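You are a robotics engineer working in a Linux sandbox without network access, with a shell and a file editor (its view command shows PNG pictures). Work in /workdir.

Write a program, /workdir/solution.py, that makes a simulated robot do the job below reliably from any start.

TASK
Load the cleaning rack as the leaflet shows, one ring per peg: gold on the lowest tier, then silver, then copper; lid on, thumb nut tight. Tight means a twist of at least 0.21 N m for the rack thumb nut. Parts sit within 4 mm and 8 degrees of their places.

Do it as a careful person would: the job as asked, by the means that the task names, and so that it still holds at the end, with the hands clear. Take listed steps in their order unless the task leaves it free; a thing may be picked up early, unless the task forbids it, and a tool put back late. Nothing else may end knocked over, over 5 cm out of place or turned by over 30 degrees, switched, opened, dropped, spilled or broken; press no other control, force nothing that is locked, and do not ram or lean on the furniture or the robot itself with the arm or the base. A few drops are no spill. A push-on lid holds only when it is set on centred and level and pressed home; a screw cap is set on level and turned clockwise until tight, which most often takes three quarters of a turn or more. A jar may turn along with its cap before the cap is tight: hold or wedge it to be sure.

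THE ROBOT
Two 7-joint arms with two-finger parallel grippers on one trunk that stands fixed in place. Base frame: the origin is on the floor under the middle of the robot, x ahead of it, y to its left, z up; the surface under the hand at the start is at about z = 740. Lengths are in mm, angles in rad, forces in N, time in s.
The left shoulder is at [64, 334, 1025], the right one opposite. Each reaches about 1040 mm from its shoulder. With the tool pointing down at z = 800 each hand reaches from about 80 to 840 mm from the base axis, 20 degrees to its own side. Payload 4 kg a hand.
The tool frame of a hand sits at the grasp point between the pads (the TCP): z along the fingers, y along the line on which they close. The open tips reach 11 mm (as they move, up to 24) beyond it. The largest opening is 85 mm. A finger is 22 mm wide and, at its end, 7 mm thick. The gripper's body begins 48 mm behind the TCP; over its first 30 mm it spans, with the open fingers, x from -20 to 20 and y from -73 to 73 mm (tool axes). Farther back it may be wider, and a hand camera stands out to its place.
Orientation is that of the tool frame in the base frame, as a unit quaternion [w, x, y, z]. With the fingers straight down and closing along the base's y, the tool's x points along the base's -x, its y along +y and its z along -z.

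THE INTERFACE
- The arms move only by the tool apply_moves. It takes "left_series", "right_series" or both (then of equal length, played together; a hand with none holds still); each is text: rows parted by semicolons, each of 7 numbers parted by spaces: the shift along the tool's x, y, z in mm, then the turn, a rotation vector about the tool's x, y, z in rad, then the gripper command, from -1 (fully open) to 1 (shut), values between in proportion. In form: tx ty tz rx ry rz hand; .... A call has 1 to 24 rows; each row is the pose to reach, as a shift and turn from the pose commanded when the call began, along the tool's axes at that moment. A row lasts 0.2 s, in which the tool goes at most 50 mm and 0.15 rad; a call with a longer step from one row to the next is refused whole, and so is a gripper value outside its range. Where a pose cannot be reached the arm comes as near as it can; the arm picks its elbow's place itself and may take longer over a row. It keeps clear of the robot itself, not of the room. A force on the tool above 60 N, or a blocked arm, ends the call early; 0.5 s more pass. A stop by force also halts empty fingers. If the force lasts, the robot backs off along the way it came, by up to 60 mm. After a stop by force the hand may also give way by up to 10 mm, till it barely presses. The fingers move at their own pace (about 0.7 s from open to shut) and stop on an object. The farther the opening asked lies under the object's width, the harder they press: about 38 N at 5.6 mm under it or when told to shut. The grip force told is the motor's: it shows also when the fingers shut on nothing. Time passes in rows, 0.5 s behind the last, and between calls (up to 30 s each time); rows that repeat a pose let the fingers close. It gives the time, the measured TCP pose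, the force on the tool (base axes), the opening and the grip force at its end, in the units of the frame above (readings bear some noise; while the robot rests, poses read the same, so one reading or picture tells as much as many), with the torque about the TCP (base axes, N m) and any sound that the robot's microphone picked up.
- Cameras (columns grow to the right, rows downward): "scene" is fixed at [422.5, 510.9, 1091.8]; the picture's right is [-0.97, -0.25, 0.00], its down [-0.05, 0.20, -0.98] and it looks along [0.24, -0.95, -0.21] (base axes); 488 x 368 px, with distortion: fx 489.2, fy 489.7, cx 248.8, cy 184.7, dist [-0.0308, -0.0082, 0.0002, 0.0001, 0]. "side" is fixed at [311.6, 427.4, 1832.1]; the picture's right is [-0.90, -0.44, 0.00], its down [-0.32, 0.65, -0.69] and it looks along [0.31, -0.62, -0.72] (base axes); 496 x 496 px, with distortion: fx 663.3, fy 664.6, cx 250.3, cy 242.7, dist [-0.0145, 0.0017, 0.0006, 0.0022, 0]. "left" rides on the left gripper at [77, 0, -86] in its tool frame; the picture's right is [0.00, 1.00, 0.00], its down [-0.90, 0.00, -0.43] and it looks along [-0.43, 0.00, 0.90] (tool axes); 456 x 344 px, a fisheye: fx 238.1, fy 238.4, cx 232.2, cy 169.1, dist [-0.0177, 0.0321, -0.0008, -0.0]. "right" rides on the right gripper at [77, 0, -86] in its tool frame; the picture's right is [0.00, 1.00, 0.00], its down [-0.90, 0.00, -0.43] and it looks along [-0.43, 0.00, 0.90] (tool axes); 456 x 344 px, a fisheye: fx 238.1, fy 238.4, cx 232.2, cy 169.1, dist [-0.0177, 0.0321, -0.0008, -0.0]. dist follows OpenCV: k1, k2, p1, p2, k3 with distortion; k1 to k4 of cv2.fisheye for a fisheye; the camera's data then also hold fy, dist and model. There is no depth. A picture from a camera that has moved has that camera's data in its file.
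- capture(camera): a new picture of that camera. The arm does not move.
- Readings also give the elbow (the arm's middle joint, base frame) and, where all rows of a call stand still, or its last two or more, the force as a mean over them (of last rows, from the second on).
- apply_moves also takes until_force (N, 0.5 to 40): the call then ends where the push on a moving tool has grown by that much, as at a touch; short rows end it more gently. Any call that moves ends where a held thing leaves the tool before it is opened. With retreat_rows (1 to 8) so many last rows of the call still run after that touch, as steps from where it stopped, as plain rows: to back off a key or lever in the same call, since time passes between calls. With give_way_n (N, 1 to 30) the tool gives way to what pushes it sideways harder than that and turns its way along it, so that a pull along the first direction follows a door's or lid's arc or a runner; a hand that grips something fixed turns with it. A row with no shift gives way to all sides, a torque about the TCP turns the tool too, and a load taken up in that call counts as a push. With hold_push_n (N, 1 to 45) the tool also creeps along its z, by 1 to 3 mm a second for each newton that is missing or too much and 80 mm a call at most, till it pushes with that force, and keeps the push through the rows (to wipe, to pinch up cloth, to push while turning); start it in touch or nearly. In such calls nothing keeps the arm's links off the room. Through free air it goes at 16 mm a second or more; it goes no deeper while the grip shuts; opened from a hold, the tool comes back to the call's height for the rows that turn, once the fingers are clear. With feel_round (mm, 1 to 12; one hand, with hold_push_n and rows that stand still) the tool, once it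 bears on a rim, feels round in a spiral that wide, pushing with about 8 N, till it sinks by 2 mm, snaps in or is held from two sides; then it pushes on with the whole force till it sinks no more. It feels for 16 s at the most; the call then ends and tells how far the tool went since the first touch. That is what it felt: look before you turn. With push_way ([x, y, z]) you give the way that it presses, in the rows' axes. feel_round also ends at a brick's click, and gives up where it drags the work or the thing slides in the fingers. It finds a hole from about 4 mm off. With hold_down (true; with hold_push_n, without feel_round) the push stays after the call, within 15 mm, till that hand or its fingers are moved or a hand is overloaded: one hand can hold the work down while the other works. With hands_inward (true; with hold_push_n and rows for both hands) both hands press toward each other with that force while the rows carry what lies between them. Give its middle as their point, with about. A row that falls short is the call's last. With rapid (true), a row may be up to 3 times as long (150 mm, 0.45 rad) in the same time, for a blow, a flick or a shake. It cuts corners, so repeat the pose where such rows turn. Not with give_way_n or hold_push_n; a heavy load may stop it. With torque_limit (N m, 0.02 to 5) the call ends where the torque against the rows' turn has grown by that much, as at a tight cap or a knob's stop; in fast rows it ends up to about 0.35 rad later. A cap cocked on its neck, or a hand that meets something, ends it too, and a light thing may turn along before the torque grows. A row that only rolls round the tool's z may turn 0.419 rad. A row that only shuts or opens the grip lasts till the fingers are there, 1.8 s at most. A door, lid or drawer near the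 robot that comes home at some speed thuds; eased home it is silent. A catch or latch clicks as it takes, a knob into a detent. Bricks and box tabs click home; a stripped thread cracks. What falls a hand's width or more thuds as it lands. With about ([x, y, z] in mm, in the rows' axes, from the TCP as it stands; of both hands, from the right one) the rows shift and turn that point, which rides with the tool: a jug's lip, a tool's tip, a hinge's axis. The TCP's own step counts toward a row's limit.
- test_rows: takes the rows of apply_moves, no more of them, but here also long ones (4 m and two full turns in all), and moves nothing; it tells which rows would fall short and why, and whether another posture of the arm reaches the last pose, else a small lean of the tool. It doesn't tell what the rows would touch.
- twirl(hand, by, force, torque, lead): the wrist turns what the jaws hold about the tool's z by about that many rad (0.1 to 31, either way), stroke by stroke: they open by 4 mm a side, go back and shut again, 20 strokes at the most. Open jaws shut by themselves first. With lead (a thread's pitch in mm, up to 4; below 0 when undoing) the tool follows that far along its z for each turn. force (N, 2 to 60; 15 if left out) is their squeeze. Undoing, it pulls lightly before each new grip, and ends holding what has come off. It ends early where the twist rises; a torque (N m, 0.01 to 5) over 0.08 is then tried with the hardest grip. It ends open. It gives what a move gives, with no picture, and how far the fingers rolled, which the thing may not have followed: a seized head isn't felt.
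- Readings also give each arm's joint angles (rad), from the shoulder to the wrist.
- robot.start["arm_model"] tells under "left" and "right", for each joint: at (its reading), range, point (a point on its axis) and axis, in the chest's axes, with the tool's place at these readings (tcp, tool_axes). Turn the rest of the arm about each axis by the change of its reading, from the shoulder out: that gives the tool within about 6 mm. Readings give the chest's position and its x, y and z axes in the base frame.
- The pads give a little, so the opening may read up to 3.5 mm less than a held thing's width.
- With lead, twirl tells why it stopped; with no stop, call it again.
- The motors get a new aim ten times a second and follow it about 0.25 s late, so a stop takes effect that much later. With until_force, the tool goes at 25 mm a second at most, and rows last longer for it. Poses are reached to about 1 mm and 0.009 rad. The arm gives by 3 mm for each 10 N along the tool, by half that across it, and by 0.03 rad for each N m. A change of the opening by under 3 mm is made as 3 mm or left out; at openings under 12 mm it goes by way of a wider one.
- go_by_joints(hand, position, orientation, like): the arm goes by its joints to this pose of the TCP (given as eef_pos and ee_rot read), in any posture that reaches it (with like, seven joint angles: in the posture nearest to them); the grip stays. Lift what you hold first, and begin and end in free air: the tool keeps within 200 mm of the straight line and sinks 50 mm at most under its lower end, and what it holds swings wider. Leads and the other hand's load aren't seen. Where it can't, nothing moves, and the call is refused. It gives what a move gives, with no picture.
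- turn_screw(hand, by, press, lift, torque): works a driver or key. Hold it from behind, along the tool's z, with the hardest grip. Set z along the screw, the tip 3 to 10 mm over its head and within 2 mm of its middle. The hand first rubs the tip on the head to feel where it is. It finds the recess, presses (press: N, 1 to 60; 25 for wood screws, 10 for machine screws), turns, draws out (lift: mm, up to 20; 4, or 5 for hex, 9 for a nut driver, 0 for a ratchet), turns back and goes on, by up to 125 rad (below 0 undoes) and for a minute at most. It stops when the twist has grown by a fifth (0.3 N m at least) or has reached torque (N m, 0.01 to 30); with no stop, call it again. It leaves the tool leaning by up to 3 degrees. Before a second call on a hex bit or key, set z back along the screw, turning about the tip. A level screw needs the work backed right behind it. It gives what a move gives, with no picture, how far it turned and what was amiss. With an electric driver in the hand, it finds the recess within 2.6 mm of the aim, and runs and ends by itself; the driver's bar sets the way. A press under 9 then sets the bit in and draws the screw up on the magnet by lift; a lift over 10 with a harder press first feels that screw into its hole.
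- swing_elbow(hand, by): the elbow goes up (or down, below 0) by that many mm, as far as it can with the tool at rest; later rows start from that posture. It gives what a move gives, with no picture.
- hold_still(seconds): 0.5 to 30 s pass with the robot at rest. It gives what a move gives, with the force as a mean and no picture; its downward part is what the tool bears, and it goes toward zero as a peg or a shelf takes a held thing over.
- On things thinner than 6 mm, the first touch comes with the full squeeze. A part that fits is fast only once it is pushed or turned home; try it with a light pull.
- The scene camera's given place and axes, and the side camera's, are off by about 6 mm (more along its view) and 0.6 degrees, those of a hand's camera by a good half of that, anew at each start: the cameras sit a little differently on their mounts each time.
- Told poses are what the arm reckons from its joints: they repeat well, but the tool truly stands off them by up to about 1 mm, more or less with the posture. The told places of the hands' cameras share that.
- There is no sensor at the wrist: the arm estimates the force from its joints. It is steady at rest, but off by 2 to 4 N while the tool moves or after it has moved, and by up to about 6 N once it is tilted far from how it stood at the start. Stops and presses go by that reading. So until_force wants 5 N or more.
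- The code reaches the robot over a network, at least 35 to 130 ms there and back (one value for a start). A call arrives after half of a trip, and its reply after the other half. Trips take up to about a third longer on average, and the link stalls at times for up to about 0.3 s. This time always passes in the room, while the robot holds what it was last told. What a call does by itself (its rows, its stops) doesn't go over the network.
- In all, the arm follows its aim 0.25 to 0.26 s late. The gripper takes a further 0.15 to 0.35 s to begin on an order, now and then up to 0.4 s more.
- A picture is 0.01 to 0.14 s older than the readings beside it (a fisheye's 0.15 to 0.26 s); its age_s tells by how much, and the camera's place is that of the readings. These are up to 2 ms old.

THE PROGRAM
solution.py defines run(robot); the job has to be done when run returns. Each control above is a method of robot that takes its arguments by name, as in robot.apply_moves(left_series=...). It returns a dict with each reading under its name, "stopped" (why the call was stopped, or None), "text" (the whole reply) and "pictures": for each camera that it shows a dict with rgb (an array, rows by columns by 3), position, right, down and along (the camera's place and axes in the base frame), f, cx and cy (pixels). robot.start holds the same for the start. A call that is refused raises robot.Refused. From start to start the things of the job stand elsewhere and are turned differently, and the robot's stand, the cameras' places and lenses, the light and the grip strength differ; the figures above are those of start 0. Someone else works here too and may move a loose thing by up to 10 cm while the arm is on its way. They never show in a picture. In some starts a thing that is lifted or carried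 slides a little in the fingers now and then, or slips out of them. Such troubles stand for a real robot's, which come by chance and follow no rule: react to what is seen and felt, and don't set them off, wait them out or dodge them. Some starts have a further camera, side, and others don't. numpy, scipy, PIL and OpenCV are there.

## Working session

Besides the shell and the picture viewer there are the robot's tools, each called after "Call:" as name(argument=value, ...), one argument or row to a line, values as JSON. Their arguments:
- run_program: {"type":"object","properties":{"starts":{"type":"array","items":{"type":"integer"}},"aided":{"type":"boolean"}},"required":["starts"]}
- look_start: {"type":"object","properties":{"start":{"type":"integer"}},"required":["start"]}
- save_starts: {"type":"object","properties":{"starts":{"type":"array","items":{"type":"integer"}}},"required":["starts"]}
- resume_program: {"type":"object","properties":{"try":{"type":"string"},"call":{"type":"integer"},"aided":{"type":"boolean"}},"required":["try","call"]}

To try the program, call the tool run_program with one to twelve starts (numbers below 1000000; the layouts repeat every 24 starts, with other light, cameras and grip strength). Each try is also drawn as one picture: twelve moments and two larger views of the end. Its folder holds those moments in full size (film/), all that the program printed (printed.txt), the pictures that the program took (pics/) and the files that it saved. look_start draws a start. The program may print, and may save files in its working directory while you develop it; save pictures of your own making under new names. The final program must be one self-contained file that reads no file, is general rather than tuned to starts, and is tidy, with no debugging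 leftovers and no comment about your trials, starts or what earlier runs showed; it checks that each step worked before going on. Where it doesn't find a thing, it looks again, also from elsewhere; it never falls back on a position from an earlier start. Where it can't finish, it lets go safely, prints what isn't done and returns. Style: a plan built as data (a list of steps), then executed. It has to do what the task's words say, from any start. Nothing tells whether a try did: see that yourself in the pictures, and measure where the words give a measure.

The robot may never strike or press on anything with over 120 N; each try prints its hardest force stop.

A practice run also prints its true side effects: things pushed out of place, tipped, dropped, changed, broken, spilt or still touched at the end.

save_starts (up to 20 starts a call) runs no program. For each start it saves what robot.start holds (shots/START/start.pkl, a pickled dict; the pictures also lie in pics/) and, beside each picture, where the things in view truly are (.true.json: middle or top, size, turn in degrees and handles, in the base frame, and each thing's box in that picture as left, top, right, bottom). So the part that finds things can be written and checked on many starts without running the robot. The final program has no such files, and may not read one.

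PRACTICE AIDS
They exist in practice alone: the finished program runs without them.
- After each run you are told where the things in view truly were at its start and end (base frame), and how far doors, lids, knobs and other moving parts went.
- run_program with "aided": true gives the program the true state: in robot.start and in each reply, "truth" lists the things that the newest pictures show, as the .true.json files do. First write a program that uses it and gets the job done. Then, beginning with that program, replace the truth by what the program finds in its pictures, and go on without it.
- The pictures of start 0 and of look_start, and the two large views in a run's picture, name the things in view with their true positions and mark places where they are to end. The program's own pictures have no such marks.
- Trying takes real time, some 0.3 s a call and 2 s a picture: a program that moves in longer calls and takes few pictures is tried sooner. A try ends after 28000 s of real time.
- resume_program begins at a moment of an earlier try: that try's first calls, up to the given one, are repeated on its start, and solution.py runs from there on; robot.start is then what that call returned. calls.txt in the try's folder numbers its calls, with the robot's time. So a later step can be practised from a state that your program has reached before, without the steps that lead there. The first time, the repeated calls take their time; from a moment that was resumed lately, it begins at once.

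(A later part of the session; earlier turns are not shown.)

Call:
run_program(
  starts=[2018,2022,2026,2030,2034,2038],
  aided=true,
)

```text
start 2018: the program ran to its end; ended at 1070 s after 534 calls; force stops 0; side effects: none; picture: runs/043_start2018/film.png
truly, at the start (base frame, mm): cleaning rack stand middle [742.0, -329.0, 807.0], turned 141.0 degrees; peg tier middle [555.0, -467.0, 756.0], turned -62.0 degrees; plain gold ring middle [640.0, -128.0, 760.0], turned -90.0 degrees; plain gold ring middle [695.0, -232.0, 760.0], turned -90.0 degrees; plain gold ring middle [749.0, -179.0, 760.0], turned -86.0 degrees; peg tier middle [689.0, -506.0, 756.0], turned -73.0 degrees; plain silver ring middle [640.0, -180.0, 760.0], turned -90.0 degrees; plain silver ring middle [695.0, -128.0, 760.0], turned -90.0 degrees; plain silver ring middle [750.0, -232.0, 760.0], turned -90.0 degrees; peg tier middle [820.0, -495.0, 756.0], turned -40.0 degrees; plain copper ring middle [640.0, -232.0, 760.0], turned -90.0 degrees; plain copper ring middle [695.0, -180.0, 760.0], turned -90.0 degrees; plain copper ring middle [750.0, -128.0, 760.0], turned -90.0 degrees; rack lid middle [568.0, -323.0, 749.0], turned 22.0 degrees; rack thumb nut middle [556.0, -207.0, 749.0], turned 140.0 degrees; rouge bar middle [585.0, -15.0, 767.0], turned -96.0 degrees
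truly, at the end (base frame, mm): cleaning rack stand middle [744.0, -335.0, 807.0], turned 136.0 degrees; peg tier middle [745.0, -335.0, 829.0], turned -158.0 degrees; plain gold ring middle [724.0, -359.0, 759.0], turned -36.0 degrees; plain gold ring middle [733.0, -306.0, 759.0], turned -160.0 degrees; plain gold ring middle [775.0, -338.0, 759.0], turned 83.0 degrees; peg tier middle [745.0, -335.0, 798.0], turned -158.0 degrees; plain silver ring middle [775.0, -340.0, 790.0], turned 85.0 degrees; plain silver ring middle [725.0, -360.0, 790.0], turned -28.0 degrees; plain silver ring middle [733.0, -307.0, 790.0], turned -122.0 degrees; peg tier middle [744.0, -335.0, 767.0], turned -158.0 degrees; plain copper ring middle [726.0, -359.0, 821.0], turned -83.0 degrees; plain copper ring middle [776.0, -339.0, 821.0], turned 38.0 degrees; plain copper ring middle [734.0, -307.0, 821.0], turned 156.0 degrees; rack lid middle [745.0, -335.0, 853.0], turned 22.0 degrees; rack thumb nut middle [744.0, -335.0, 871.0], turned 91.0 degrees; transformer cover middle [565.0, -670.0, 766.0], turned -90.0 degrees
tier 1 on the rod: not yet (INJECTED drop)
tier 1 on the rod: not yet (the tier does not go down the rod)
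copper ring 1 on its peg: not yet (INJECTED drop)
The rack is loaded and the nut took 0.35 N m.

start 2022: the program ran to its end; ended at 931 s after 506 calls; force stops 0; side effects: rr silver on the floor; picture: runs/043_start2022/film.png
truly, at the start (base frame, mm): cleaning rack stand middle [725.0, -393.0, 807.0], turned -107.0 degrees; peg tier middle [528.0, -530.0, 756.0], turned -77.0 degrees; plain gold ring middle [640.0, -178.0, 760.0], turned -90.0 degrees; plain gold ring middle [695.0, -282.0, 760.0], turned -90.0 degrees; plain gold ring middle [750.0, -230.0, 760.0], turned -90.0 degrees; peg tier middle [671.0, -532.0, 756.0], turned -80.0 degrees; plain silver ring middle [640.0, -230.0, 760.0], turned -90.0 degrees; plain silver ring middle [695.0, -178.0, 760.0], turned -90.0 degrees; plain silver ring middle [750.0, -282.0, 760.0], turned -90.0 degrees; peg tier middle [815.0, -589.0, 756.0], turned -29.0 degrees; plain copper ring middle [640.0, -282.0, 760.0], turned -90.0 degrees; plain copper ring middle [695.0, -230.0, 760.0], turned -90.0 degrees; plain copper ring middle [750.0, -178.0, 760.0], turned -90.0 degrees; rack lid middle [583.0, -386.0, 749.0], turned -61.0 degrees; rack thumb nut middle [829.0, -292.0, 749.0], turned -67.0 degrees; rouge bar middle [585.0, -65.0, 767.0], turned -96.0 degrees
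truly, at the end (base frame, mm): cleaning rack stand middle [726.0, -397.0, 807.0], turned -107.0 degrees; peg tier middle [528.0, -530.0, 756.0], turned -77.0 degrees; plain gold ring middle [713.0, -370.0, 759.0], turned -155.0 degrees; plain gold ring middle [757.0, -399.0, 759.0], turned 83.0 degrees; plain gold ring middle [708.0, -422.0, 759.0], turned -35.0 degrees; peg tier middle [726.0, -397.0, 767.0], turned -155.0 degrees; plain silver ring middle [715.0, -368.0, 790.0], turned -152.0 degrees; plain silver ring middle [-219.0, -251.0, 11.0], turned -8.0 degrees; plain silver ring middle [756.0, -403.0, 790.0], turned 121.0 degrees; peg tier middle [726.0, -397.0, 798.0], turned -158.0 degrees; plain copper ring middle [640.0, -282.0, 760.0], turned -90.0 degrees; plain copper ring middle [695.0, -230.0, 760.0], turned -90.0 degrees; plain copper ring middle [750.0, -178.0, 760.0], turned -90.0 degrees; rack lid middle [583.0, -386.0, 749.0], turned -61.0 degrees; rack thumb nut middle [829.0, -292.0, 749.0], turned -67.0 degrees; rouge bar middle [585.0, -65.0, 767.0], turned -96.0 degrees
silver ring 1 on its peg: not yet (the ring does not go down the peg)
silver ring 3 on its peg: not yet (INJECTED drop)
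silver ring 3 on its peg: not yet (no silver ring can be taken)
silver ring 3 on its peg: not yet (no silver ring can be taken)
silver ring 3 on its peg: not yet (no silver ring can be taken)
silver ring 3 on its peg: not yet (no silver ring can be taken)
silver ring 3 on its peg: not yet (no silver ring can be taken)
silver ring 3 on its peg: not yet (no silver ring can be taken)
silver ring 3 on its peg: not yet (there is no room for the rack)
Not done: silver ring 3 on its peg, tier 2 in line, tier 3 on the rod, copper ring 1 on its peg, copper ring 2 on its peg, copper ring 3 on its peg, tier 3 in line, lid on, lid in line, thumb nut on the rod, thumb nut tight

start 2026: the program ran to its end; ended at 949 s after 493 calls; force stops 0; side effects: none; picture: runs/043_start2026/film.png
truly, at the start (base frame, mm): cleaning rack stand middle [722.0, -375.0, 807.0], turned -140.0 degrees; peg tier middle [560.0, -605.0, 756.0], turned 54.0 degrees; plain gold ring middle [640.0, -178.0, 760.0], turned -90.0 degrees; plain gold ring middle [695.0, -282.0, 760.0], turned -90.0 degrees; plain gold ring middle [750.0, -230.0, 760.0], turned -90.0 degrees; peg tier middle [705.0, -545.0, 756.0], turned -65.0 degrees; plain silver ring middle [640.0, -230.0, 760.0], turned -90.0 degrees; plain silver ring middle [695.0, -178.0, 760.0], turned -90.0 degrees; plain silver ring middle [750.0, -282.0, 760.0], turned -90.0 degrees; peg tier middle [820.0, -545.0, 756.0], turned -40.0 degrees; plain copper ring middle [640.0, -282.0, 760.0], turned -90.0 degrees; plain copper ring middle [695.0, -230.0, 760.0], turned -90.0 degrees; plain copper ring middle [750.0, -178.0, 760.0], turned -90.0 degrees; rack lid middle [587.0, -404.0, 749.0], turned -96.0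 degrees; rack thumb nut middle [547.0, -273.0, 749.0], turned -131.0 degrees; transformer cover middle [565.0, -720.0, 766.0], turned -90.0 degrees
truly, at the end (base frame, mm): cleaning rack stand middle [717.0, -376.0, 807.0], turned -139.0 degrees; peg tier middle [717.0, -376.0, 829.0], turned -34.0 degrees; plain gold ring middle [700.0, -403.0, 759.0], turned -32.0 degrees; plain gold ring middle [703.0, -348.0, 759.0], turned 146.0 degrees; plain gold ring middle [749.0, -379.0, 759.0], turned 40.0 degrees; peg tier middle [717.0, -376.0, 767.0], turned 87.0 degrees; plain silver ring middle [704.0, -348.0, 790.0], turned -153.0 degrees; plain silver ring middle [748.0, -379.0, 790.0], turned 38.0 degrees; plain silver ring middle [698.0, -402.0, 790.0], turned 10.0 degrees; peg tier middle [717.0, -376.0, 798.0], turned 86.0 degrees; plain copper ring middle [749.0, -378.0, 821.0], turned 126.0 degrees; plain copper ring middle [700.0, -403.0, 821.0], turned -34.0 degrees; plain copper ring middle [703.0, -348.0, 821.0], turned 162.0 degrees; rack lid middle [717.0, -376.0, 853.0], turned -95.0 degrees; rack thumb nut middle [717.0, -376.0, 871.0], turned -162.0 degrees; rouge bar middle [585.0, -65.0, 767.0], turned -96.0 degrees
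gold ring 2 on its peg: not yet (INJECTED drop)
silver ring 1 on its peg: not yet (the ring does not go down the peg)
The rack is loaded and the nut took 0.28 N m.

start 2030: the program ran to its end; ended at 920 s after 479 calls; force stops 0; side effects: none; picture: runs/043_start2030/film.png
truly, at the start (base frame, mm): cleaning rack stand middle [765.0, -343.0, 807.0], turned -118.0 degrees; peg tier middle [564.0, -518.0, 756.0], turned -84.0 degrees; plain gold ring middle [640.0, -128.0, 760.0], turned -90.0 degrees; plain gold ring middle [695.0, -232.0, 760.0], turned -90.0 degrees; plain gold ring middle [750.0, -180.0, 760.0], turned -90.0 degrees; peg tier middle [697.0, -539.0, 756.0], turned -65.0 degrees; plain silver ring middle [640.0, -180.0, 760.0], turned -90.0 degrees; plain silver ring middle [695.0, -128.0, 760.0], turned -90.0 degrees; plain silver ring middle [750.0, -232.0, 760.0], turned -90.0 degrees; peg tier middle [820.0, -505.0, 756.0], turned -34.0 degrees; plain copper ring middle [640.0, -232.0, 760.0], turned -90.0 degrees; plain copper ring middle [695.0, -180.0, 760.0], turned -90.0 degrees; plain copper ring middle [750.0, -128.0, 760.0], turned -90.0 degrees; rack lid middle [553.0, -347.0, 749.0], turned -39.0 degrees; rack thumb nut middle [541.0, -225.0, 749.0], turned 82.0 degrees; rouge bar middle [585.0, -15.0, 767.0], turned -96.0 degrees
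truly, at the end (base frame, mm): cleaning rack stand middle [740.0, -336.0, 807.0], turned -127.0 degrees; peg tier middle [739.0, -335.0, 829.0], turned -153.0 degrees; plain gold ring middle [720.0, -360.0, 759.0], turned -37.0 degrees; plain gold ring middle [729.0, -307.0, 759.0], turned -162.0 degrees; plain gold ring middle [771.0, -341.0, 759.0], turned 34.0 degrees; peg tier middle [740.0, -336.0, 767.0], turned -160.0 degrees; plain silver ring middle [721.0, -360.0, 790.0], turned -86.0 degrees; plain silver ring middle [771.0, -339.0, 790.0], turned 36.0 degrees; plain silver ring middle [728.0, -307.0, 790.0], turned -156.0 degrees; peg tier middle [740.0, -336.0, 798.0], turned -157.0 degrees; plain copper ring middle [723.0, -361.0, 821.0], turned -78.0 degrees; plain copper ring middle [725.0, -308.0, 821.0], turned 162.0 degrees; plain copper ring middle [771.0, -336.0, 821.0], turned 44.0 degrees; rack lid middle [740.0, -336.0, 853.0], turned -34.0 degrees; rack thumb nut middle [740.0, -336.0, 871.0], turned 41.0 degrees; transformer cover middle [565.0, -670.0, 766.0], turned -90.0 degrees
tier 2 on the rod: not yet (the tier is not where it was)
The rack is loaded and the nut took 0.35 N m.

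start 2034: the program ran to its end; ended at 1277 s after 749 calls; force stops 0; side effects: none; picture: runs/043_start2034/film.png
truly, at the start (base frame, mm): cleaning rack stand middle [770.0, -439.0, 807.0], turned 114.0 degrees; peg tier middle [563.0, -563.0, 756.0], turned -127.0 degrees; plain gold ring middle [640.0, -228.0, 760.0], turned -90.0 degrees; plain gold ring middle [695.0, -332.0, 760.0], turned -90.0 degrees; plain gold ring middle [750.0, -280.0, 760.0], turned -90.0 degrees; peg tier middle [705.0, -595.0, 756.0], turned -65.0 degrees; plain silver ring middle [640.0, -280.0, 760.0], turned -90.0 degrees; plain silver ring middle [695.0, -228.0, 760.0], turned -90.0 degrees; plain silver ring middle [750.0, -332.0, 760.0], turned -90.0 degrees; peg tier middle [820.0, -595.0, 756.0], turned -40.0 degrees; plain copper ring middle [640.0, -332.0, 760.0], turned -90.0 degrees; plain copper ring middle [695.0, -280.0, 760.0], turned -90.0 degrees; plain copper ring middle [750.0, -228.0, 760.0], turned -90.0 degrees; rack lid middle [555.0, -417.0, 749.0], turned 117.0 degrees; rack thumb nut middle [532.0, -262.0, 749.0], turned 120.0 degrees; rouge bar middle [585.0, -115.0, 767.0], turned -96.0 degrees
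truly, at the end (base frame, mm): cleaning rack stand middle [737.0, -433.0, 807.0], turned 113.0 degrees; peg tier middle [737.0, -434.0, 829.0], turned 80.0 degrees; plain gold ring middle [727.0, -406.0, 759.0], turned -157.0 degrees; plain gold ring middle [717.0, -458.0, 759.0], turned -5.0 degrees; plain gold ring middle [768.0, -439.0, 759.0], turned 36.0 degrees; peg tier middle [737.0, -434.0, 798.0], turned -160.0 degrees; plain silver ring middle [717.0, -457.0, 790.0], turned -51.0 degrees; plain silver ring middle [727.0, -405.0, 790.0], turned -157.0 degrees; plain silver ring middle [768.0, -439.0, 790.0], turned 82.0 degrees; peg tier middle [737.0, -434.0, 767.0], turned -159.0 degrees; plain copper ring middle [716.0, -457.0, 821.0], turned -114.0 degrees; plain copper ring middle [727.0, -405.0, 821.0], turned 151.0 degrees; plain copper ring middle [768.0, -439.0, 821.0], turned 37.0 degrees; rack lid middle [737.0, -434.0, 853.0], turned 80.0 degrees; rack thumb nut middle [499.0, -360.0, 755.0], turned -178.0 degrees; rouge bar middle [585.0, -115.0, 767.0], turned -96.0 degrees
gold ring 2 on its peg: not yet (INJECTED drop)
gold ring 3 on its peg: not yet (INJECTED drop)
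silver ring 3 on its peg: not yet (INJECTED drop)
silver ring 3 on its peg: not yet (no silver ring can be taken)
copper ring 1 on its peg: not yet (INJECTED drop)
copper ring 3 on its peg: not yet (the ring sits badly in the fingers)
lid on: not yet (INJECTED drop)
thumb nut on the rod: not yet (INJECTED drop)
thumb nut on the rod: not yet (no loose nut can be taken)
thumb nut on the rod: not yet (no loose nut can be taken)
thumb nut on the rod: not yet (no loose nut can be taken)
thumb nut on the rod: not yet (the nut is not where it was)
thumb nut on the rod: not yet (no loose nut can be taken)
thumb nut on the rod: not yet (no loose nut can be taken)
thumb nut on the rod: not yet (no loose nut can be taken)
Not done: thumb nut on the rod, thumb nut tight

start 2038: the program ran to its end; ended at 617 s after 363 calls; force stops 0; side effects: none; picture: runs/043_start2038/film.png
truly, at the start (base frame, mm): cleaning rack stand middle [771.0, -347.0, 807.0], turned 54.0 degrees; peg tier middle [554.0, -510.0, 756.0], turned -104.0 degrees; plain gold ring middle [640.0, -128.0, 760.0], turned -90.0 degrees; plain gold ring middle [695.0, -232.0, 760.0], turned -90.0 degrees; plain gold ring middle [749.0, -181.0, 760.0], turned -86.0 degrees; peg tier middle [682.0, -507.0, 756.0], turned -80.0 degrees; plain silver ring middle [640.0, -180.0, 760.0], turned -90.0 degrees; plain silver ring middle [695.0, -127.0, 760.0], turned -85.0 degrees; plain silver ring middle [750.0, -232.0, 760.0], turned -90.0 degrees; peg tier middle [813.0, -519.0, 756.0], turned -35.0 degrees; plain copper ring middle [640.0, -232.0, 760.0], turned -90.0 degrees; plain copper ring middle [695.0, -181.0, 760.0], turned -87.0 degrees; plain copper ring middle [750.0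, -128.0, 760.0], turned -90.0 degrees; rack lid middle [585.0, -378.0, 749.0], turned 150.0 degrees; rack thumb nut middle [532.0, -201.0, 749.0], turned -17.0 degrees; rouge bar middle [585.0, -15.0, 767.0], turned -96.0 degrees
truly, at the end (base frame, mm): cleaning rack stand middle [769.0, -347.0, 807.0], turned 54.0 degrees; peg tier middle [554.0, -510.0, 756.0], turned -104.0 degrees; plain gold ring middle [752.0, -373.0, 759.0], turned -34.0 degrees; plain gold ring middle [801.0, -350.0, 759.0], turned 92.0 degrees; plain gold ring middle [754.0, -320.0, 759.0], turned 72.0 degrees; peg tier middle [675.0, -392.0, 756.0], turned -58.0 degrees; plain silver ring middle [649.0, -407.0, 747.0], turned -100.0 degrees; plain silver ring middle [695.0, -127.0, 760.0], turned -85.0 degrees; plain silver ring middle [649.0, -267.0, 751.0], turned -93.0 degrees; peg tier middle [769.0, -347.0, 767.0], turned 87.0 degrees; plain copper ring middle [640.0, -231.0, 760.0], turned -90.0 degrees; plain copper ring middle [695.0, -181.0, 760.0], turned -87.0 degrees; plain copper ring middle [750.0, -128.0, 760.0], turned -90.0 degrees; rack lid middle [585.0, -378.0, 749.0], turned 151.0 degrees; rack thumb nut middle [532.0, -201.0, 749.0], turned -17.0 degrees; transformer cover middle [565.0, -670.0, 766.0], turned -90.0 degrees
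gold ring 1 on its peg: not yet (the ring does not go down the peg)
gold ring 2 on its peg: not yet (INJECTED drop)
gold ring 3 on its peg: not yet (INJECTED drop)
silver ring 2 on its peg: not yet (INJECTED drop)
silver ring 2 on its peg: not yet (the rack is not where it was)
silver ring 2 on its peg: not yet (INJECTED drop)
silver ring 2 on its peg: not yet (the rack is not in sight)
silver ring 2 on its peg: not yet (the rack is not in sight)
silver ring 2 on its peg: not yet (the rack is not in sight)
silver ring 2 on its peg: not yet (the rack is not in sight)
silver ring 2 on its peg: not yet (the rack is not in sight)
Not done: silver ring 2 on its peg, silver ring 3 on its peg, tier 2 in line, tier 3 on the rod, copper ring 1 on its peg, copper ring 2 on its peg, copper ring 3 on its peg, tier 3 in line, lid on, lid in line, thumb nut on the rod, thumb nut tight
```

```bash
cd /workdir; ls runs | tail -20; for r in runs/043_*; do echo "=== $r"; cat $r/printed.txt | head -30; done
```

```text
037_start1013
037_start1015
037_start1016
037_start1017
037_start1019
037_start1021
037_start1023
037_start1025
038_start1012
039_start1200
039_start1220
040_start1220
041_start2
042_start2
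043_start2018
043_start2022
043_start2026
043_start2030
043_start2034
043_start2038
=== runs/043_start2018
tier 1 on the rod: not yet (INJECTED drop)
tier 1 on the rod: not yet (the tier does not go down the rod)
copper ring 1 on its peg: not yet (INJECTED drop)
The rack is loaded and the nut took 0.35 N m.
=== runs/043_start2022
silver ring 1 on its peg: not yet (the ring does not go down the peg)
silver ring 3 on its peg: not yet (INJECTED drop)
silver ring 3 on its peg: not yet (no silver ring can be taken)
silver ring 3 on its peg: not yet (no silver ring can be taken)
silver ring 3 on its peg: not yet (no silver ring can be taken)
silver ring 3 on its peg: not yet (no silver ring can be taken)
silver ring 3 on its peg: not yet (no silver ring can be taken)
silver ring 3 on its peg: not yet (no silver ring can be taken)
silver ring 3 on its peg: not yet (there is no room for the rack)
Not done: silver ring 3 on its peg, tier 2 in line, tier 3 on the rod, copper ring 1 on its peg, copper ring 2 on its peg, copper ring 3 on its peg, tier 3 in line, lid on, lid in line, thumb nut on the rod, thumb nut tight
=== runs/043_start2026
gold ring 2 on its peg: not yet (INJECTED drop)
silver ring 1 on its peg: not yet (the ring does not go down the peg)
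The rack is loaded and the nut took 0.28 N m.
=== runs/043_start2030
tier 2 on the rod: not yet (the tier is not where it was)
The rack is loaded and the nut took 0.35 N m.
=== runs/043_start2034
gold ring 2 on its peg: not yet (INJECTED drop)
gold ring 3 on its peg: not yet (INJECTED drop)
silver ring 3 on its peg: not yet (INJECTED drop)
silver ring 3 on its peg: not yet (no silver ring can be taken)
copper ring 1 on its peg: not yet (INJECTED drop)
copper ring 3 on its peg: not yet (the ring sits badly in the fingers)
lid on: not yet (INJECTED drop)
thumb nut on the rod: not yet (INJECTED drop)
thumb nut on the rod: not yet (no loose nut can be taken)
thumb nut on the rod: not yet (no loose nut can be taken)
thumb nut on the rod: not yet (no loose nut can be taken)
thumb nut on the rod: not yet (the nut is not where it was)
thumb nut on the rod: not yet (no loose nut can be taken)
thumb nut on the rod: not yet (no loose nut can be taken)
thumb nut on the rod: not yet (no loose nut can be taken)
Not done: thumb nut on the rod, thumb nut tight
=== runs/043_start2038
gold ring 1 on its peg: not yet (the ring does not go down the peg)
gold ring 2 on its peg: not yet (INJECTED drop)
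gold ring 3 on its peg: not yet (INJECTED drop)
silver ring 2 on its peg: not yet (INJECTED drop)
silver ring 2 on its peg: not yet (the rack is not where it was)
silver ring 2 on its peg: not yet (INJECTED drop)
silver ring 2 on its peg: not yet (the rack is not in sight)
silver ring 2 on its peg: not yet (the rack is not in sight)
silver ring 2 on its peg: not yet (the rack is not in sight)
silver ring 2 on its peg: not yet (the rack is not in sight)
silver ring 2 on its peg: not yet (the rack is not in sight)
Not done: silver ring 2 on its peg, silver ring 3 on its peg, tier 2 in line, tier 3 on the rod, copper ring 1 on its peg, copper ring 2 on its peg, copper ring 3 on its peg, tier 3 in line, lid on, lid in line, thumb nut on the rod, thumb nut tight
```

```bash
cd /workdir; wc -l src/*.py; cat src/f_job.py
```

```text
   72 src/a_head.py
  168 src/b_view.py
  100 src/c_spot.py
  139 src/d_hand.py
   65 src/e_bench.py
  460 src/f_job.py
   56 src/g_plan.py
  171 src/z_dev.py
 1231 total


class Job:
    def __init__(self, robot):
        self.robot, self.hand = robot, Hand(robot)
        self.loose, self.posts, self.surveys = [], [], 0
        self.rack, self.rod, self.layers, self.free_pegs, self.nut_on = None, None, 0, [], False
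        self.load = None  # the part in the hand, with its place in tool axes and its turn from the heading
        self.turn_below, self.turns, self.tightness, self.attempt = 0.0, 0.0, 0.0, 0

    # Looking

    def remaining(self, name):
        tiers = min(self.layers, 3)
        used = {'tier': tiers, 'lid': self.layers - tiers, 'nut': self.nut_on, 'ring': 3 * tiers - len(self.free_pegs)}
        return KINDS[name].count - used[name] - (self.load is not None and self.load.kind == name)

    def survey(self):
        """Finds the rack and the loose parts, from other viewpoints each time."""
        shift, swing = 35 * spoke(137.0 * self.surveys), 20 * np.sin(2.0 * self.surveys)
        self.surveys += 1
        racks, seen = [], {name: [] for name in KINDS if self.remaining(name) > 0}
        for x, y in ((540, -560), (700, -560), (700, -380), (700, -200), (540, -200), (540, -380)):
            eye = np.array([x, y, 0]) + shift
            view = self.hand.look_from(eye, radial(eye) + swing, 25)
            ahead = eye + 70 * spoke(radial(eye) + swing)
            if not view.mount.any():
                self.gauge(view, ahead)
            racks += spot_rack(view, ahead, 210, self.layers)
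            for name in seen:
                seen[name] += KINDS[name].spot(view, at(ahead, KINDS[name].floors[0]), 210)
        lids = merge(seen.get('lid', []))[:1]
        racks = [rack for rack in merge(racks) if all(apart(rack.place, lid.place) > 40 for lid in lids)]
        if not racks:
            raise Setback('the rack is not in sight')
        self.rack = racks[0]
        heights = np.linspace(TABLE, seat(self.layers), 5)
        self.loose = [part for name in seen for part in merge(
            part for part in seen[name]
            if min(apart(part.at_height(z), self.rack.place) for z in heights) > BASE_RADIUS)[:self.remaining(name) + self.attempt]]
        if self.layers == 0:
            self.posts = [part.place for part in self.loose if part.kind == 'ring'][:KINDS['ring'].count]

    def gauge(self, view, centre):
        """Finds how far along its view the camera sits, from the apparent size of a tier."""
        tier = clearest([tier for z in range(-20, 21, 5) for tier in spot_tiers(view, at(centre, TABLE + z), 160)], 0.5)
        if tier is not None:
            self.hand.mount = np.array([0, 0, tier.place[2] + tier.higher - TABLE, 0, 0, 0])
            view.remount(self.hand.mount)

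    def calibrate(self):
        """Finds how the camera sits on the hand from several views of one tier."""
        tier = max((part for part in self.loose if part.kind == 'tier'), default=None,
                   key=lambda part: min(apart(part.place, self.rack.place), 250) - abs(apart(part.place, SHOULDER) - 620) / 4)
        if tier is None:
            raise Setback('no tier is in sight')
        sightings = []
        for swing, lean, height in ((0, 25, 310), (0, LEAN, 185), (55, 30, 190), (0, 15, 200), (-55, 30, 190)):
            view = self.hand.look_from(tier.place, radial(tier.place) + swing, lean, TABLE + height)
            seen = self.sight(view, tier, 20)
            if seen is None:
                raise Setback('the tier is not where it was')
            rim = seen.place + PLATE / 2 * UP
            sightings.append((view, view.pixel(rim), view.grain(rim)))

        def misses(x):
            return np.concatenate([(view.remount(x[:6]).pixel(at(x[6:], rim[2])) - pixel) * grain / 0.25
                                   for view, pixel, grain in sightings] + [(x[:6] - self.hand.mount) / spread])

        spread = [3, 3, 3, 0.006, 0.006, 0.006]
        fit = least_squares(misses, np.r_[self.hand.mount, rim[:2]], x_scale=[1, 1, 1, 0.01, 0.01, 0.01, 1, 1])
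        if np.abs(fit.fun[:-6]).max() > 3:
            raise Setback('the views of the tier disagree')
        self.hand.mount = fit.x[:6]

    def is_stray(self, part):
        """Whether the part has fallen onto the rack."""
        return apart(part.place, self.rack.place) < BASE_RADIUS

    def floors(self, part):
        return (self.rack.place[2] + PLATE,) if self.is_stray(part) else KINDS[part.kind].floors

    def sight(self, view, part, reach):
        spot = KINDS[part.kind].spot
        return clearest([seen for z in self.floors(part) for seen in spot(view, at(part.place, z), reach)], 0.18)

    def inspect(self, heading=None):
        """Looks straight down on the rack and notes where it stands and what it holds."""
        for _ in range(3):
            near = self.rack.place
            view = self.hand.look_from(near, radial(near) if heading is None else heading, 12)
            tops = ((layers, clearest(spot_rack(view, near, 20, layers), least))
                    for layers, least in ((4, 0.45), (3, 0.35), (2, 0.35), (1, 0.35), (0, 0.25)))
            layers, top = next(((layers, top) for layers, top in tops if top), (None, None))
            if top is None:
                raise Setback('the rack is not where it was')
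            self.rack, self.layers = top, layers
            if apart(near, top.place) < 5:
                break
        tips = [tip.place for tip in discs(view, view.rgb, 'rod', at(top.place, ROD_TOP), -1, 2, [ROD_RADIUS])
                if tip.score > 0.3 and apart(tip.place, top.place) < 1.3]
        nut = clearest([nut for z in (0, THREAD_LENGTH) for nut in spot_nuts(view, at(top.place, seat(4) + z), 4)], 0.35)
        self.nut_on = layers == 4 and nut is not None
        self.rod = nut.place if self.nut_on else tips[0] if tips else top.place
        self.free_pegs, self.loose = [], [part for part in self.loose if not self.is_stray(part)]
        if top.kind == 'tier':
            plate = top.place + PLATE * UP
            self.free_pegs = [peg for peg in self.pegs() if blueness(
                view, peg + (PLATE + RING_HEIGHT) * UP, 9.3, 10.7, 50) > 0.55 * blueness(view, plate, 12, 42)]
            if self.free_pegs:
                self.loose += [ring for ring in spot_rings(view, plate, TIER_RADIUS - 3) if ring.score > 0.25
                               and min(apart(ring.place, peg) for peg in self.pegs()) > 7]

    def pegs(self):
        return list(self.rack.place + PEG_ORBIT * spoke(self.rack.turn + np.array([0, 120, 240])))

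    # Planning

    def others(self):
        """What stands round the rack, as upright cylinders (middle, radius, top)."""
        parts = [(part.place, KINDS[part.kind].radius, part.place[2] + KINDS[part.kind].height) for part in self.loose]
        return parts + [(post, HUB_RADIUS, TABLE + POST_HEIGHT) for post in self.posts]

    def obstacles(self, part, rack):
        """What the hand has to keep clear of when it takes the part, with the rack at that place."""
        rod, top = (rack, ROD_RADIUS, ROD_TOP), seat(self.layers)
        if self.is_stray(part):
            return [rod, (rack, HUB_RADIUS, top)] + [(peg, HUB_RADIUS - 1, peg[2] + PEG_HEIGHT) for peg in self.pegs()]
        return [rod, (rack, BASE_RADIUS, top)] + [thing for thing in self.others() if 12 < apart(thing[0], part.place) < 120]

    def best_grasp(self, part, cost=lambda heading: 0.0, rack=None, least_gap=3, sides=(0,)):
        """The grasp with which the hand gets at the part most freely, or None."""
        things, rated = self.obstacles(part, self.rack.place if rack is None else rack), []
        for swing, side in product(range(-75, 76, 5), sides):
            grasp = grasp_for(part.kind, radial(part.place) + swing, side)
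            place, axes = grasp.pose(part.place)
            if within_reach(place, axes) and within_reach(at(place, CRUISE), axes):
                gap = clearance(place, axes, grasp.width + grasp.spread, things)
                if gap > least_gap:
                    ease = min(gap, 18) - (swing / 30 - 1.5 * np.sin(2 * self.attempt)) ** 2 - cost(grasp.heading)
                    rated.append((ease, grasp))
        return max(rated, key=lambda pair: pair[0])[1] if rated else None

    def grasp_to_fetch(self, part):
        """A grasp that leaves little to turn over the rack; as a last resort, a ring is taken by its wall."""
        ahead = radial(self.rack.place)
        grasp = self.best_grasp(part, lambda heading: ((self.heading_for(part.turn - heading, part.kind) - ahead) / 30) ** 2)
        if grasp is None and part.kind == 'ring' and (self.is_stray(part) or self.attempt > 3):
            return self.best_grasp(part, least_gap=1.5 - self.attempt / 2, sides=(-1, 1))
        return grasp

    def free_spots(self, near, radius, things):
        """Places on the mat with that much room round them, the nearest first."""
        spots = level_grid(at(near, TABLE), 240, 5).reshape(-1, 3)
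        free = (spots[:, :2] > [570, -560]).all(1) & (spots[:, :2] < [820, -160]).all(1)
        for middle, size, _ in things + [(post, 38, 0) for post in self.posts]:
            free &= np.linalg.norm((spots - middle)[:, :2], axis=1) > radius + size
        return sorted(spots[free], key=lambda spot: apart(spot, near))

    def suits(self, place, part, margin=0):
        """Whether an upright hand reaches a rack at that place, and the rack does not shield the part."""
        return apart(place, SHOULDER) < UPRIGHT_REACH - margin and (
            part is None or self.best_grasp(part, rack=place, least_gap=4 + margin) is not None)

    def heading_for(self, turn_in_hand, name):
        """Heading over the rack that lines a tier's pegs, or the lid's holes, up with the pegs below."""
        ahead = radial(self.rack.place)
        aim = self.rack.turn if self.layers else ahead
        return ahead + {'tier': wrap(aim - turn_in_hand - ahead, 120), 'lid': wrap(aim - turn_in_hand - ahead, 60)}.get(name, 0)

    def swing_to(self, point):
        """Heading that faces the rod across the point, counted from straight ahead."""
        return wrap(bearing(self.rack.place - point) - radial(self.rack.place))

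    def nearest_peg(self):
        return min(map(self.swing_to, self.free_pegs), key=abs)

    # Handling

    def pinch(self, point, grasp, leeway=0.0):
        """Takes hold at the point, or within the leeway above it; gives how much higher the fingers touched down."""
        hand, (place, axes), higher = self.hand, grasp.pose(point), 0.0
        hand.open(grasp.width + grasp.spread)
        if hand.miss(at(place, hand.place[2]), axes) > 15:
            hand.travel(place + 20 * UP, axes)
        if not hand.lower(hand.place[2] - place[2], 5, 10, place - hand.place):
            higher = hand.place[2] - place[2]
            if higher > leeway:
                raise Setback('the fingers met something')
            hand.go((hand.place + UP, axes))
        hand.open(0)
        if abs(hand.opening - grasp.width) > 3:
            raise Setback('the grip missed')
        return higher

    def let_go(self, spread=14):
        self.hand.open(min(self.hand.opening + spread, 85))
        self.load = None
        self.hand.rise()

    def is_real(self, part):
        """Looks at a part from afar again; a doubtful one has to show where its lines of sight cross."""
        ahead = radial(part.place)
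        seen = self.sight(self.hand.look_from(part.place - 70 * spoke(ahead), ahead, 25), part, 20)
        if part.score < 0.5:
            if seen is None or min(apart(seen.at_height(z), part.at_height(z)) for z in self.floors(part)) > 6:
                return False
        elif seen is None:
            raise Setback(f'the {part.kind} is not where it was')
        part.place = seen.place
        return True

    def pinpoint(self, part, grasp):
        """Looks at a loose part from just above it with the hand open; tells whether it is there."""
        hand, floors = self.hand, self.floors(part)
        hand.grip = 1 - 2 * (KINDS[part.kind].width + 14) / 85
        if not self.is_stray(part) and not self.is_real(part):
            return False
        hand.travel(*replace(grasp, aside=0.0).pose(at(part.place, floors[0] + 34)))
        seen = self.sight(hand.look(), part, 10)
        if seen is None:
            return False
        z = seen.place[2] + seen.higher
        z = floors[0] if -3.5 < z - floors[0] < 5 else max(z - PAD_HEIGHT, min(floors))  # if unsure, feel for the floor
        part.place, part.turn, part.metal = seen.at_height(z), seen.turn, seen.metal
        return True

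    def fetch(self, name, metal=None):
        """Picks up a loose part, unless the hand holds one; a ring in a tight place is first moved into the open."""
        if self.load is not None:
            return
        hand = self.hand
        for part in sorted((part for part in self.loose if part.kind == name), key=lambda part: (
                not self.is_stray(part), part.metal != metal, apart(part.place, self.rack.place) if name == 'tier' else -part.score)):
            grasp = self.grasp_to_fetch(part)
            if grasp is not None and self.pinpoint(part, grasp) and part.metal == metal:
                higher = self.pinch(part.place, grasp, PAD_HEIGHT + 5)
                underside = part.place + max(higher + min(grasp.height, 0), 0) * UP
                self.loose.remove(part)
                self.load = replace(part, place=hand.axes.T @ (underside - hand.place), turn=part.turn - grasp.heading)
                hand.rise()
                if grasp.aside:
                    self.put_down()
                return self.fetch(name, metal)
        if self.attempt > 1:
            self.make_room(name, metal)
        raise Setback(f'no {metal or "loose"} {name} can be taken')

    def make_room(self, name, metal=None):
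        """Carries the rack by its rod to the nearest place that suits the work with such a part."""
        part = clearest(part for part in self.loose if (part.kind, part.metal) == (name, metal) and not self.is_stray(part))
        if self.suits(self.rod, part):
            return
        hand, spots = self.hand, self.free_spots(self.rod, BASE_RADIUS + 2, self.others())
        spot = next((spot for spot in spots if apart(spot, self.rod) < 130 and self.suits(spot, part, 5)), None)
        if spot is None:
            raise Setback('there is no room for the rack')
        self.pinch(at(self.rod, seat(4) + 2), Grasp(radial(self.rod), 2 * ROD_RADIUS))
        lifted = hand.place + 14 * UP
        hand.follow((lifted, hand.axes), (lifted, hand.axes), (lifted + at(spot - self.rod, 0), hand.axes), step=5)
        hand.lower(15, 2, 7)
        self.let_go()
        self.rack.place = at(spot, self.rack.place[2])
        self.inspect()
        if not self.suits(self.rod, part):
            raise Setback('the rack did not come along')

    def underside(self):
        return self.hand.place + self.hand.axes @ self.load.place

    def regard(self):
        """Looks at the load and notes how it sits in the fingers now; a ring is too small to show its height."""
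        hand, view, name = self.hand, self.hand.look(), self.load.kind
        slides = (0,) if name == 'ring' else (0, 6, 12, -6)
        seen = clearest([seen for slide in slides for seen in KINDS[name].spot(view, self.underside() - slide * UP, 8)], 0.18)
        if seen is None:
            self.put_down()
            raise Setback(f'the {name} sits badly in the fingers')
        z, expected = seen.place[2] + seen.higher, self.underside()[2]
        place = seen.at_height(expected if name == 'ring' or abs(z - expected) < 2.5 else z)
        self.load.place, self.load.turn = hand.axes.T @ (place - hand.place), seen.turn - bearing(hand.axes[:, 0])
        return view

    def carry(self, point, heading):
        """Brings the middle of the load's underside to the point, and looks."""
        axes = attitude(heading, LEAN)
        self.hand.travel(point - axes @ self.load.place, axes)
        return self.regard()

    def put_down(self):
        """Sets the load down on a free spot."""
        hand, things = self.hand, self.others() + [(self.rack.place, BASE_RADIUS, ROD_TOP)]
        near = self.rack.place - 150 * spoke(radial(self.rack.place))
        for spot in self.free_spots(near, max(KINDS[self.load.kind].radius, 30) + 12, things)[::5]:
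            part = replace(self.load, place=spot, score=1.0)
            grasp = self.best_grasp(part)
            if grasp is not None:
                axes = attitude(grasp.heading, LEAN)
                hand.travel(spot + 35 * UP - axes @ self.load.place, axes)
                hand.lower(38, 4, 7)
                self.loose.append(replace(part, turn=part.turn + grasp.heading))
                return self.let_go(8)
        raise Setback('there is no room to put the part down')

    def thread(self, rest):
        """Lowers the load over the rod until it rests at that height, and lets go."""
        hand, name = self.hand, self.load.kind
        leeway = 2.5 if name == 'nut' else 4.0

        def gap():
            return self.underside()[2] - rest

        self.inspect(self.heading_for(self.load.turn, name))
        for _ in range(3):
            heading = self.heading_for(self.load.turn, name)
            self.carry(at(self.rod, CRUISE + (attitude(0, LEAN) @ self.load.place)[2]), heading)
            if abs(wrap(self.heading_for(self.load.turn, name) - heading, 60)) < 2.5:
                break
        hand.lower(self.underside()[2] - ROD_TOP - 5, 5, 10, self.rod - self.underside())
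        for _ in range(4):
            for goal, step in ((max(ROD_TOP - 18, rest - 4), 1.2), (rest - 4, 5)):
                if gap() > leeway and self.underside()[2] > goal + 2 and not hand.lower(self.underside()[2] - goal, step, 7):
                    break
            if abs(gap()) > 2.5:
                self.regard()
            if gap() <= leeway:
                self.layers, self.turn_below = self.layers + (name != 'nut'), self.rack.turn
                return self.let_go(16)
            hand.send(np.zeros((2, 6)), hold_push_n=8, feel_round=3, push_way=(hand.axes.T @ -UP).tolist())
        raise Setback(f'the {name} does not go down the rod')

    def recover(self):
        """Frees the hand and takes stock again."""
        hand = self.hand
        if self.load is None or hand.opening < KINDS[self.load.kind].width - 4:
            self.let_go(10)
        hand.rise()
        hand.unwind()
        self.survey()

    # Steps

    def make_ready(self):
        start = pose_of(self.robot.start, 'left')
        rows = [[*start[1].T @ (place - start[0]), 0, 0, 0, -1] for place, _ in line(start, (LEFT_HOME, start[1]), 40)]
        self.robot.apply_moves(left_series=series(rows))
        self.hand.unwind()

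    def stack(self, layers):
        self.fetch('lid' if layers == 4 else 'tier')
        self.thread(seat(layers - 1))

    def has_layers(self, layers):
        self.inspect()
        return self.layers == layers

    def turn_top(self, angle):
        """Turns the top layer on the rod by its hub."""
        hand = self.hand
        hub = self.rack.place + (KINDS[self.rack.kind].grip + 2) * UP
        headings = radial(hub) + np.linspace(-angle / 2, angle / 2, 21)
        self.pinch(hub, Grasp(headings[0], 2 * HUB_RADIUS))
        grip = hand.axes.T @ (at(hub, hand.place[2]) - hand.place)
        path = [(at(hub, hand.place[2] + 1.5) - attitude(h, LEAN) @ grip, attitude(h, LEAN)) for h in headings]
        hand.go(*path, (path[-1][0] - 1.5 * UP, path[-1][1]))
        self.let_go()
        self.inspect()

    def line_up(self):
        """Turns the top layer in line with the tier under it."""
        for _ in range(2 if self.layers > 1 else 0):
            off = wrap(self.turn_below - self.rack.turn, 120 if self.rack.kind == 'tier' else 60)
            if abs(off) > 4:
                self.turn_top(off)

    def bring_forward(self, swing):
        """Turns the top tier by a third if the hand would have to swing round that far."""
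        if abs(swing) > 75:
            if self.load is not None:
                self.put_down()
            self.turn_top(-120 * np.sign(swing))

    def load_peg(self, metal, _):
        stray = clearest(filter(self.is_stray, self.loose))
        if stray is None or self.grasp_to_fetch(stray) is None:
            self.bring_forward(self.nearest_peg() if stray is None else self.swing_to(stray.place))
        self.fetch('ring', metal)
        self.inspect()
        if abs(self.nearest_peg()) > 80:
            self.put_down()
            raise Setback('no free peg is within reach')
        heading = radial(self.rack.place) + self.nearest_peg()
        view = self.carry(self.rack.place - PEG_ORBIT * spoke(heading) + (PLATE + 28) * UP, heading)
        tier = clearest(spot_tiers(view, self.rack.place, 6), 0.25)
        if tier is None:
            raise Setback('the rack is not where it was')
        peg = tier.place + PEG_ORBIT * spoke(heading + 180 + wrap(tier.turn - heading - 180, 120))
        self.hand.lower(23, 3, 7, peg - self.underside())
        if self.underside()[2] > tier.place[2] + PEG_HEIGHT - 6:
            raise Setback('the ring does not go down the peg')
        self.let_go(9)

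    def has_rings(self, _, count):
        self.inspect()
        return 3 - len(self.free_pegs) >= count

    def start_nut(self):
        if self.load is None:
            self.make_room('nut')
        self.fetch('nut')
        self.thread(seat(4) + THREAD_LENGTH)
        self.turns = 0.0

    def has_nut(self):
        self.inspect()
        return self.nut_on

    def stroke(self, idle):
        """Turns the gripped nut till the wrist runs out, the fingers slip or the twist stays high; gives that twist."""
        hand, floor, twists = self.hand, self.hand.place[2] - 7, [0.0] * 5
        hand.send(np.zeros((4, 6)), hold_push_n=PRESS)
        while hand.joints[6] > -2.2 and hand.place[2] > floor and np.mean(twists[-5:]) < 1.5 * TIGHT:
            free_run = min(2 * np.pi * (THREAD_LENGTH / PITCH - 0.4 - self.turns), hand.joints[6] + 2.3, 4.5)
            angle = 0.035 if np.mean(twists[-2:]) > 0.6 * TIGHT else max(free_run, 0.17)
            hand.roll(angle, hold_push_n=PRESS)
            if hand.stopped:
                raise Setback(hand.stopped)
            self.turns += angle / (2 * np.pi)
            twists.append(hand.twist - idle)
        return np.mean(twists[-5:])

    def tighten(self):
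        """Screws the nut down in strokes, pressing on it so that the rack does not turn along.

        The twist is taken twice: against the idle hand, and as its drop when the fingers open."""
        hand, height, idle = self.hand, seat(4) + 28, []
        hand.open(45)
        hand.travel(at(self.rod, height), attitude(radial(self.rod), 0))
        for _ in range(14):
            idle.append(hand.twist)
            hand.roll(hand.joints[6] - 2.3, height - hand.place[2], 0.4)
            hand.open(0)
            idle.append(hand.twist)
            if abs(hand.opening - 2 * NUT_RADIUS) > 3:
                raise Setback('the grip missed the nut')
            twist, held = self.stroke(np.mean(idle)), hand.twist
            hand.open(45)
            self.tightness = max(self.tightness, min(twist, held - hand.twist))
            if self.tightness >= SURELY_TIGHT:
                break
        hand.rise()

    def is_tight(self):
        return self.has_nut() and self.tightness >= (TIGHT if self.attempt > 1 else SURELY_TIGHT)

    def withdraw(self):
        if self.load is not None:
            self.put_down()
        self.let_go()
        self.hand.travel(HOME, attitude(0, 25))
```

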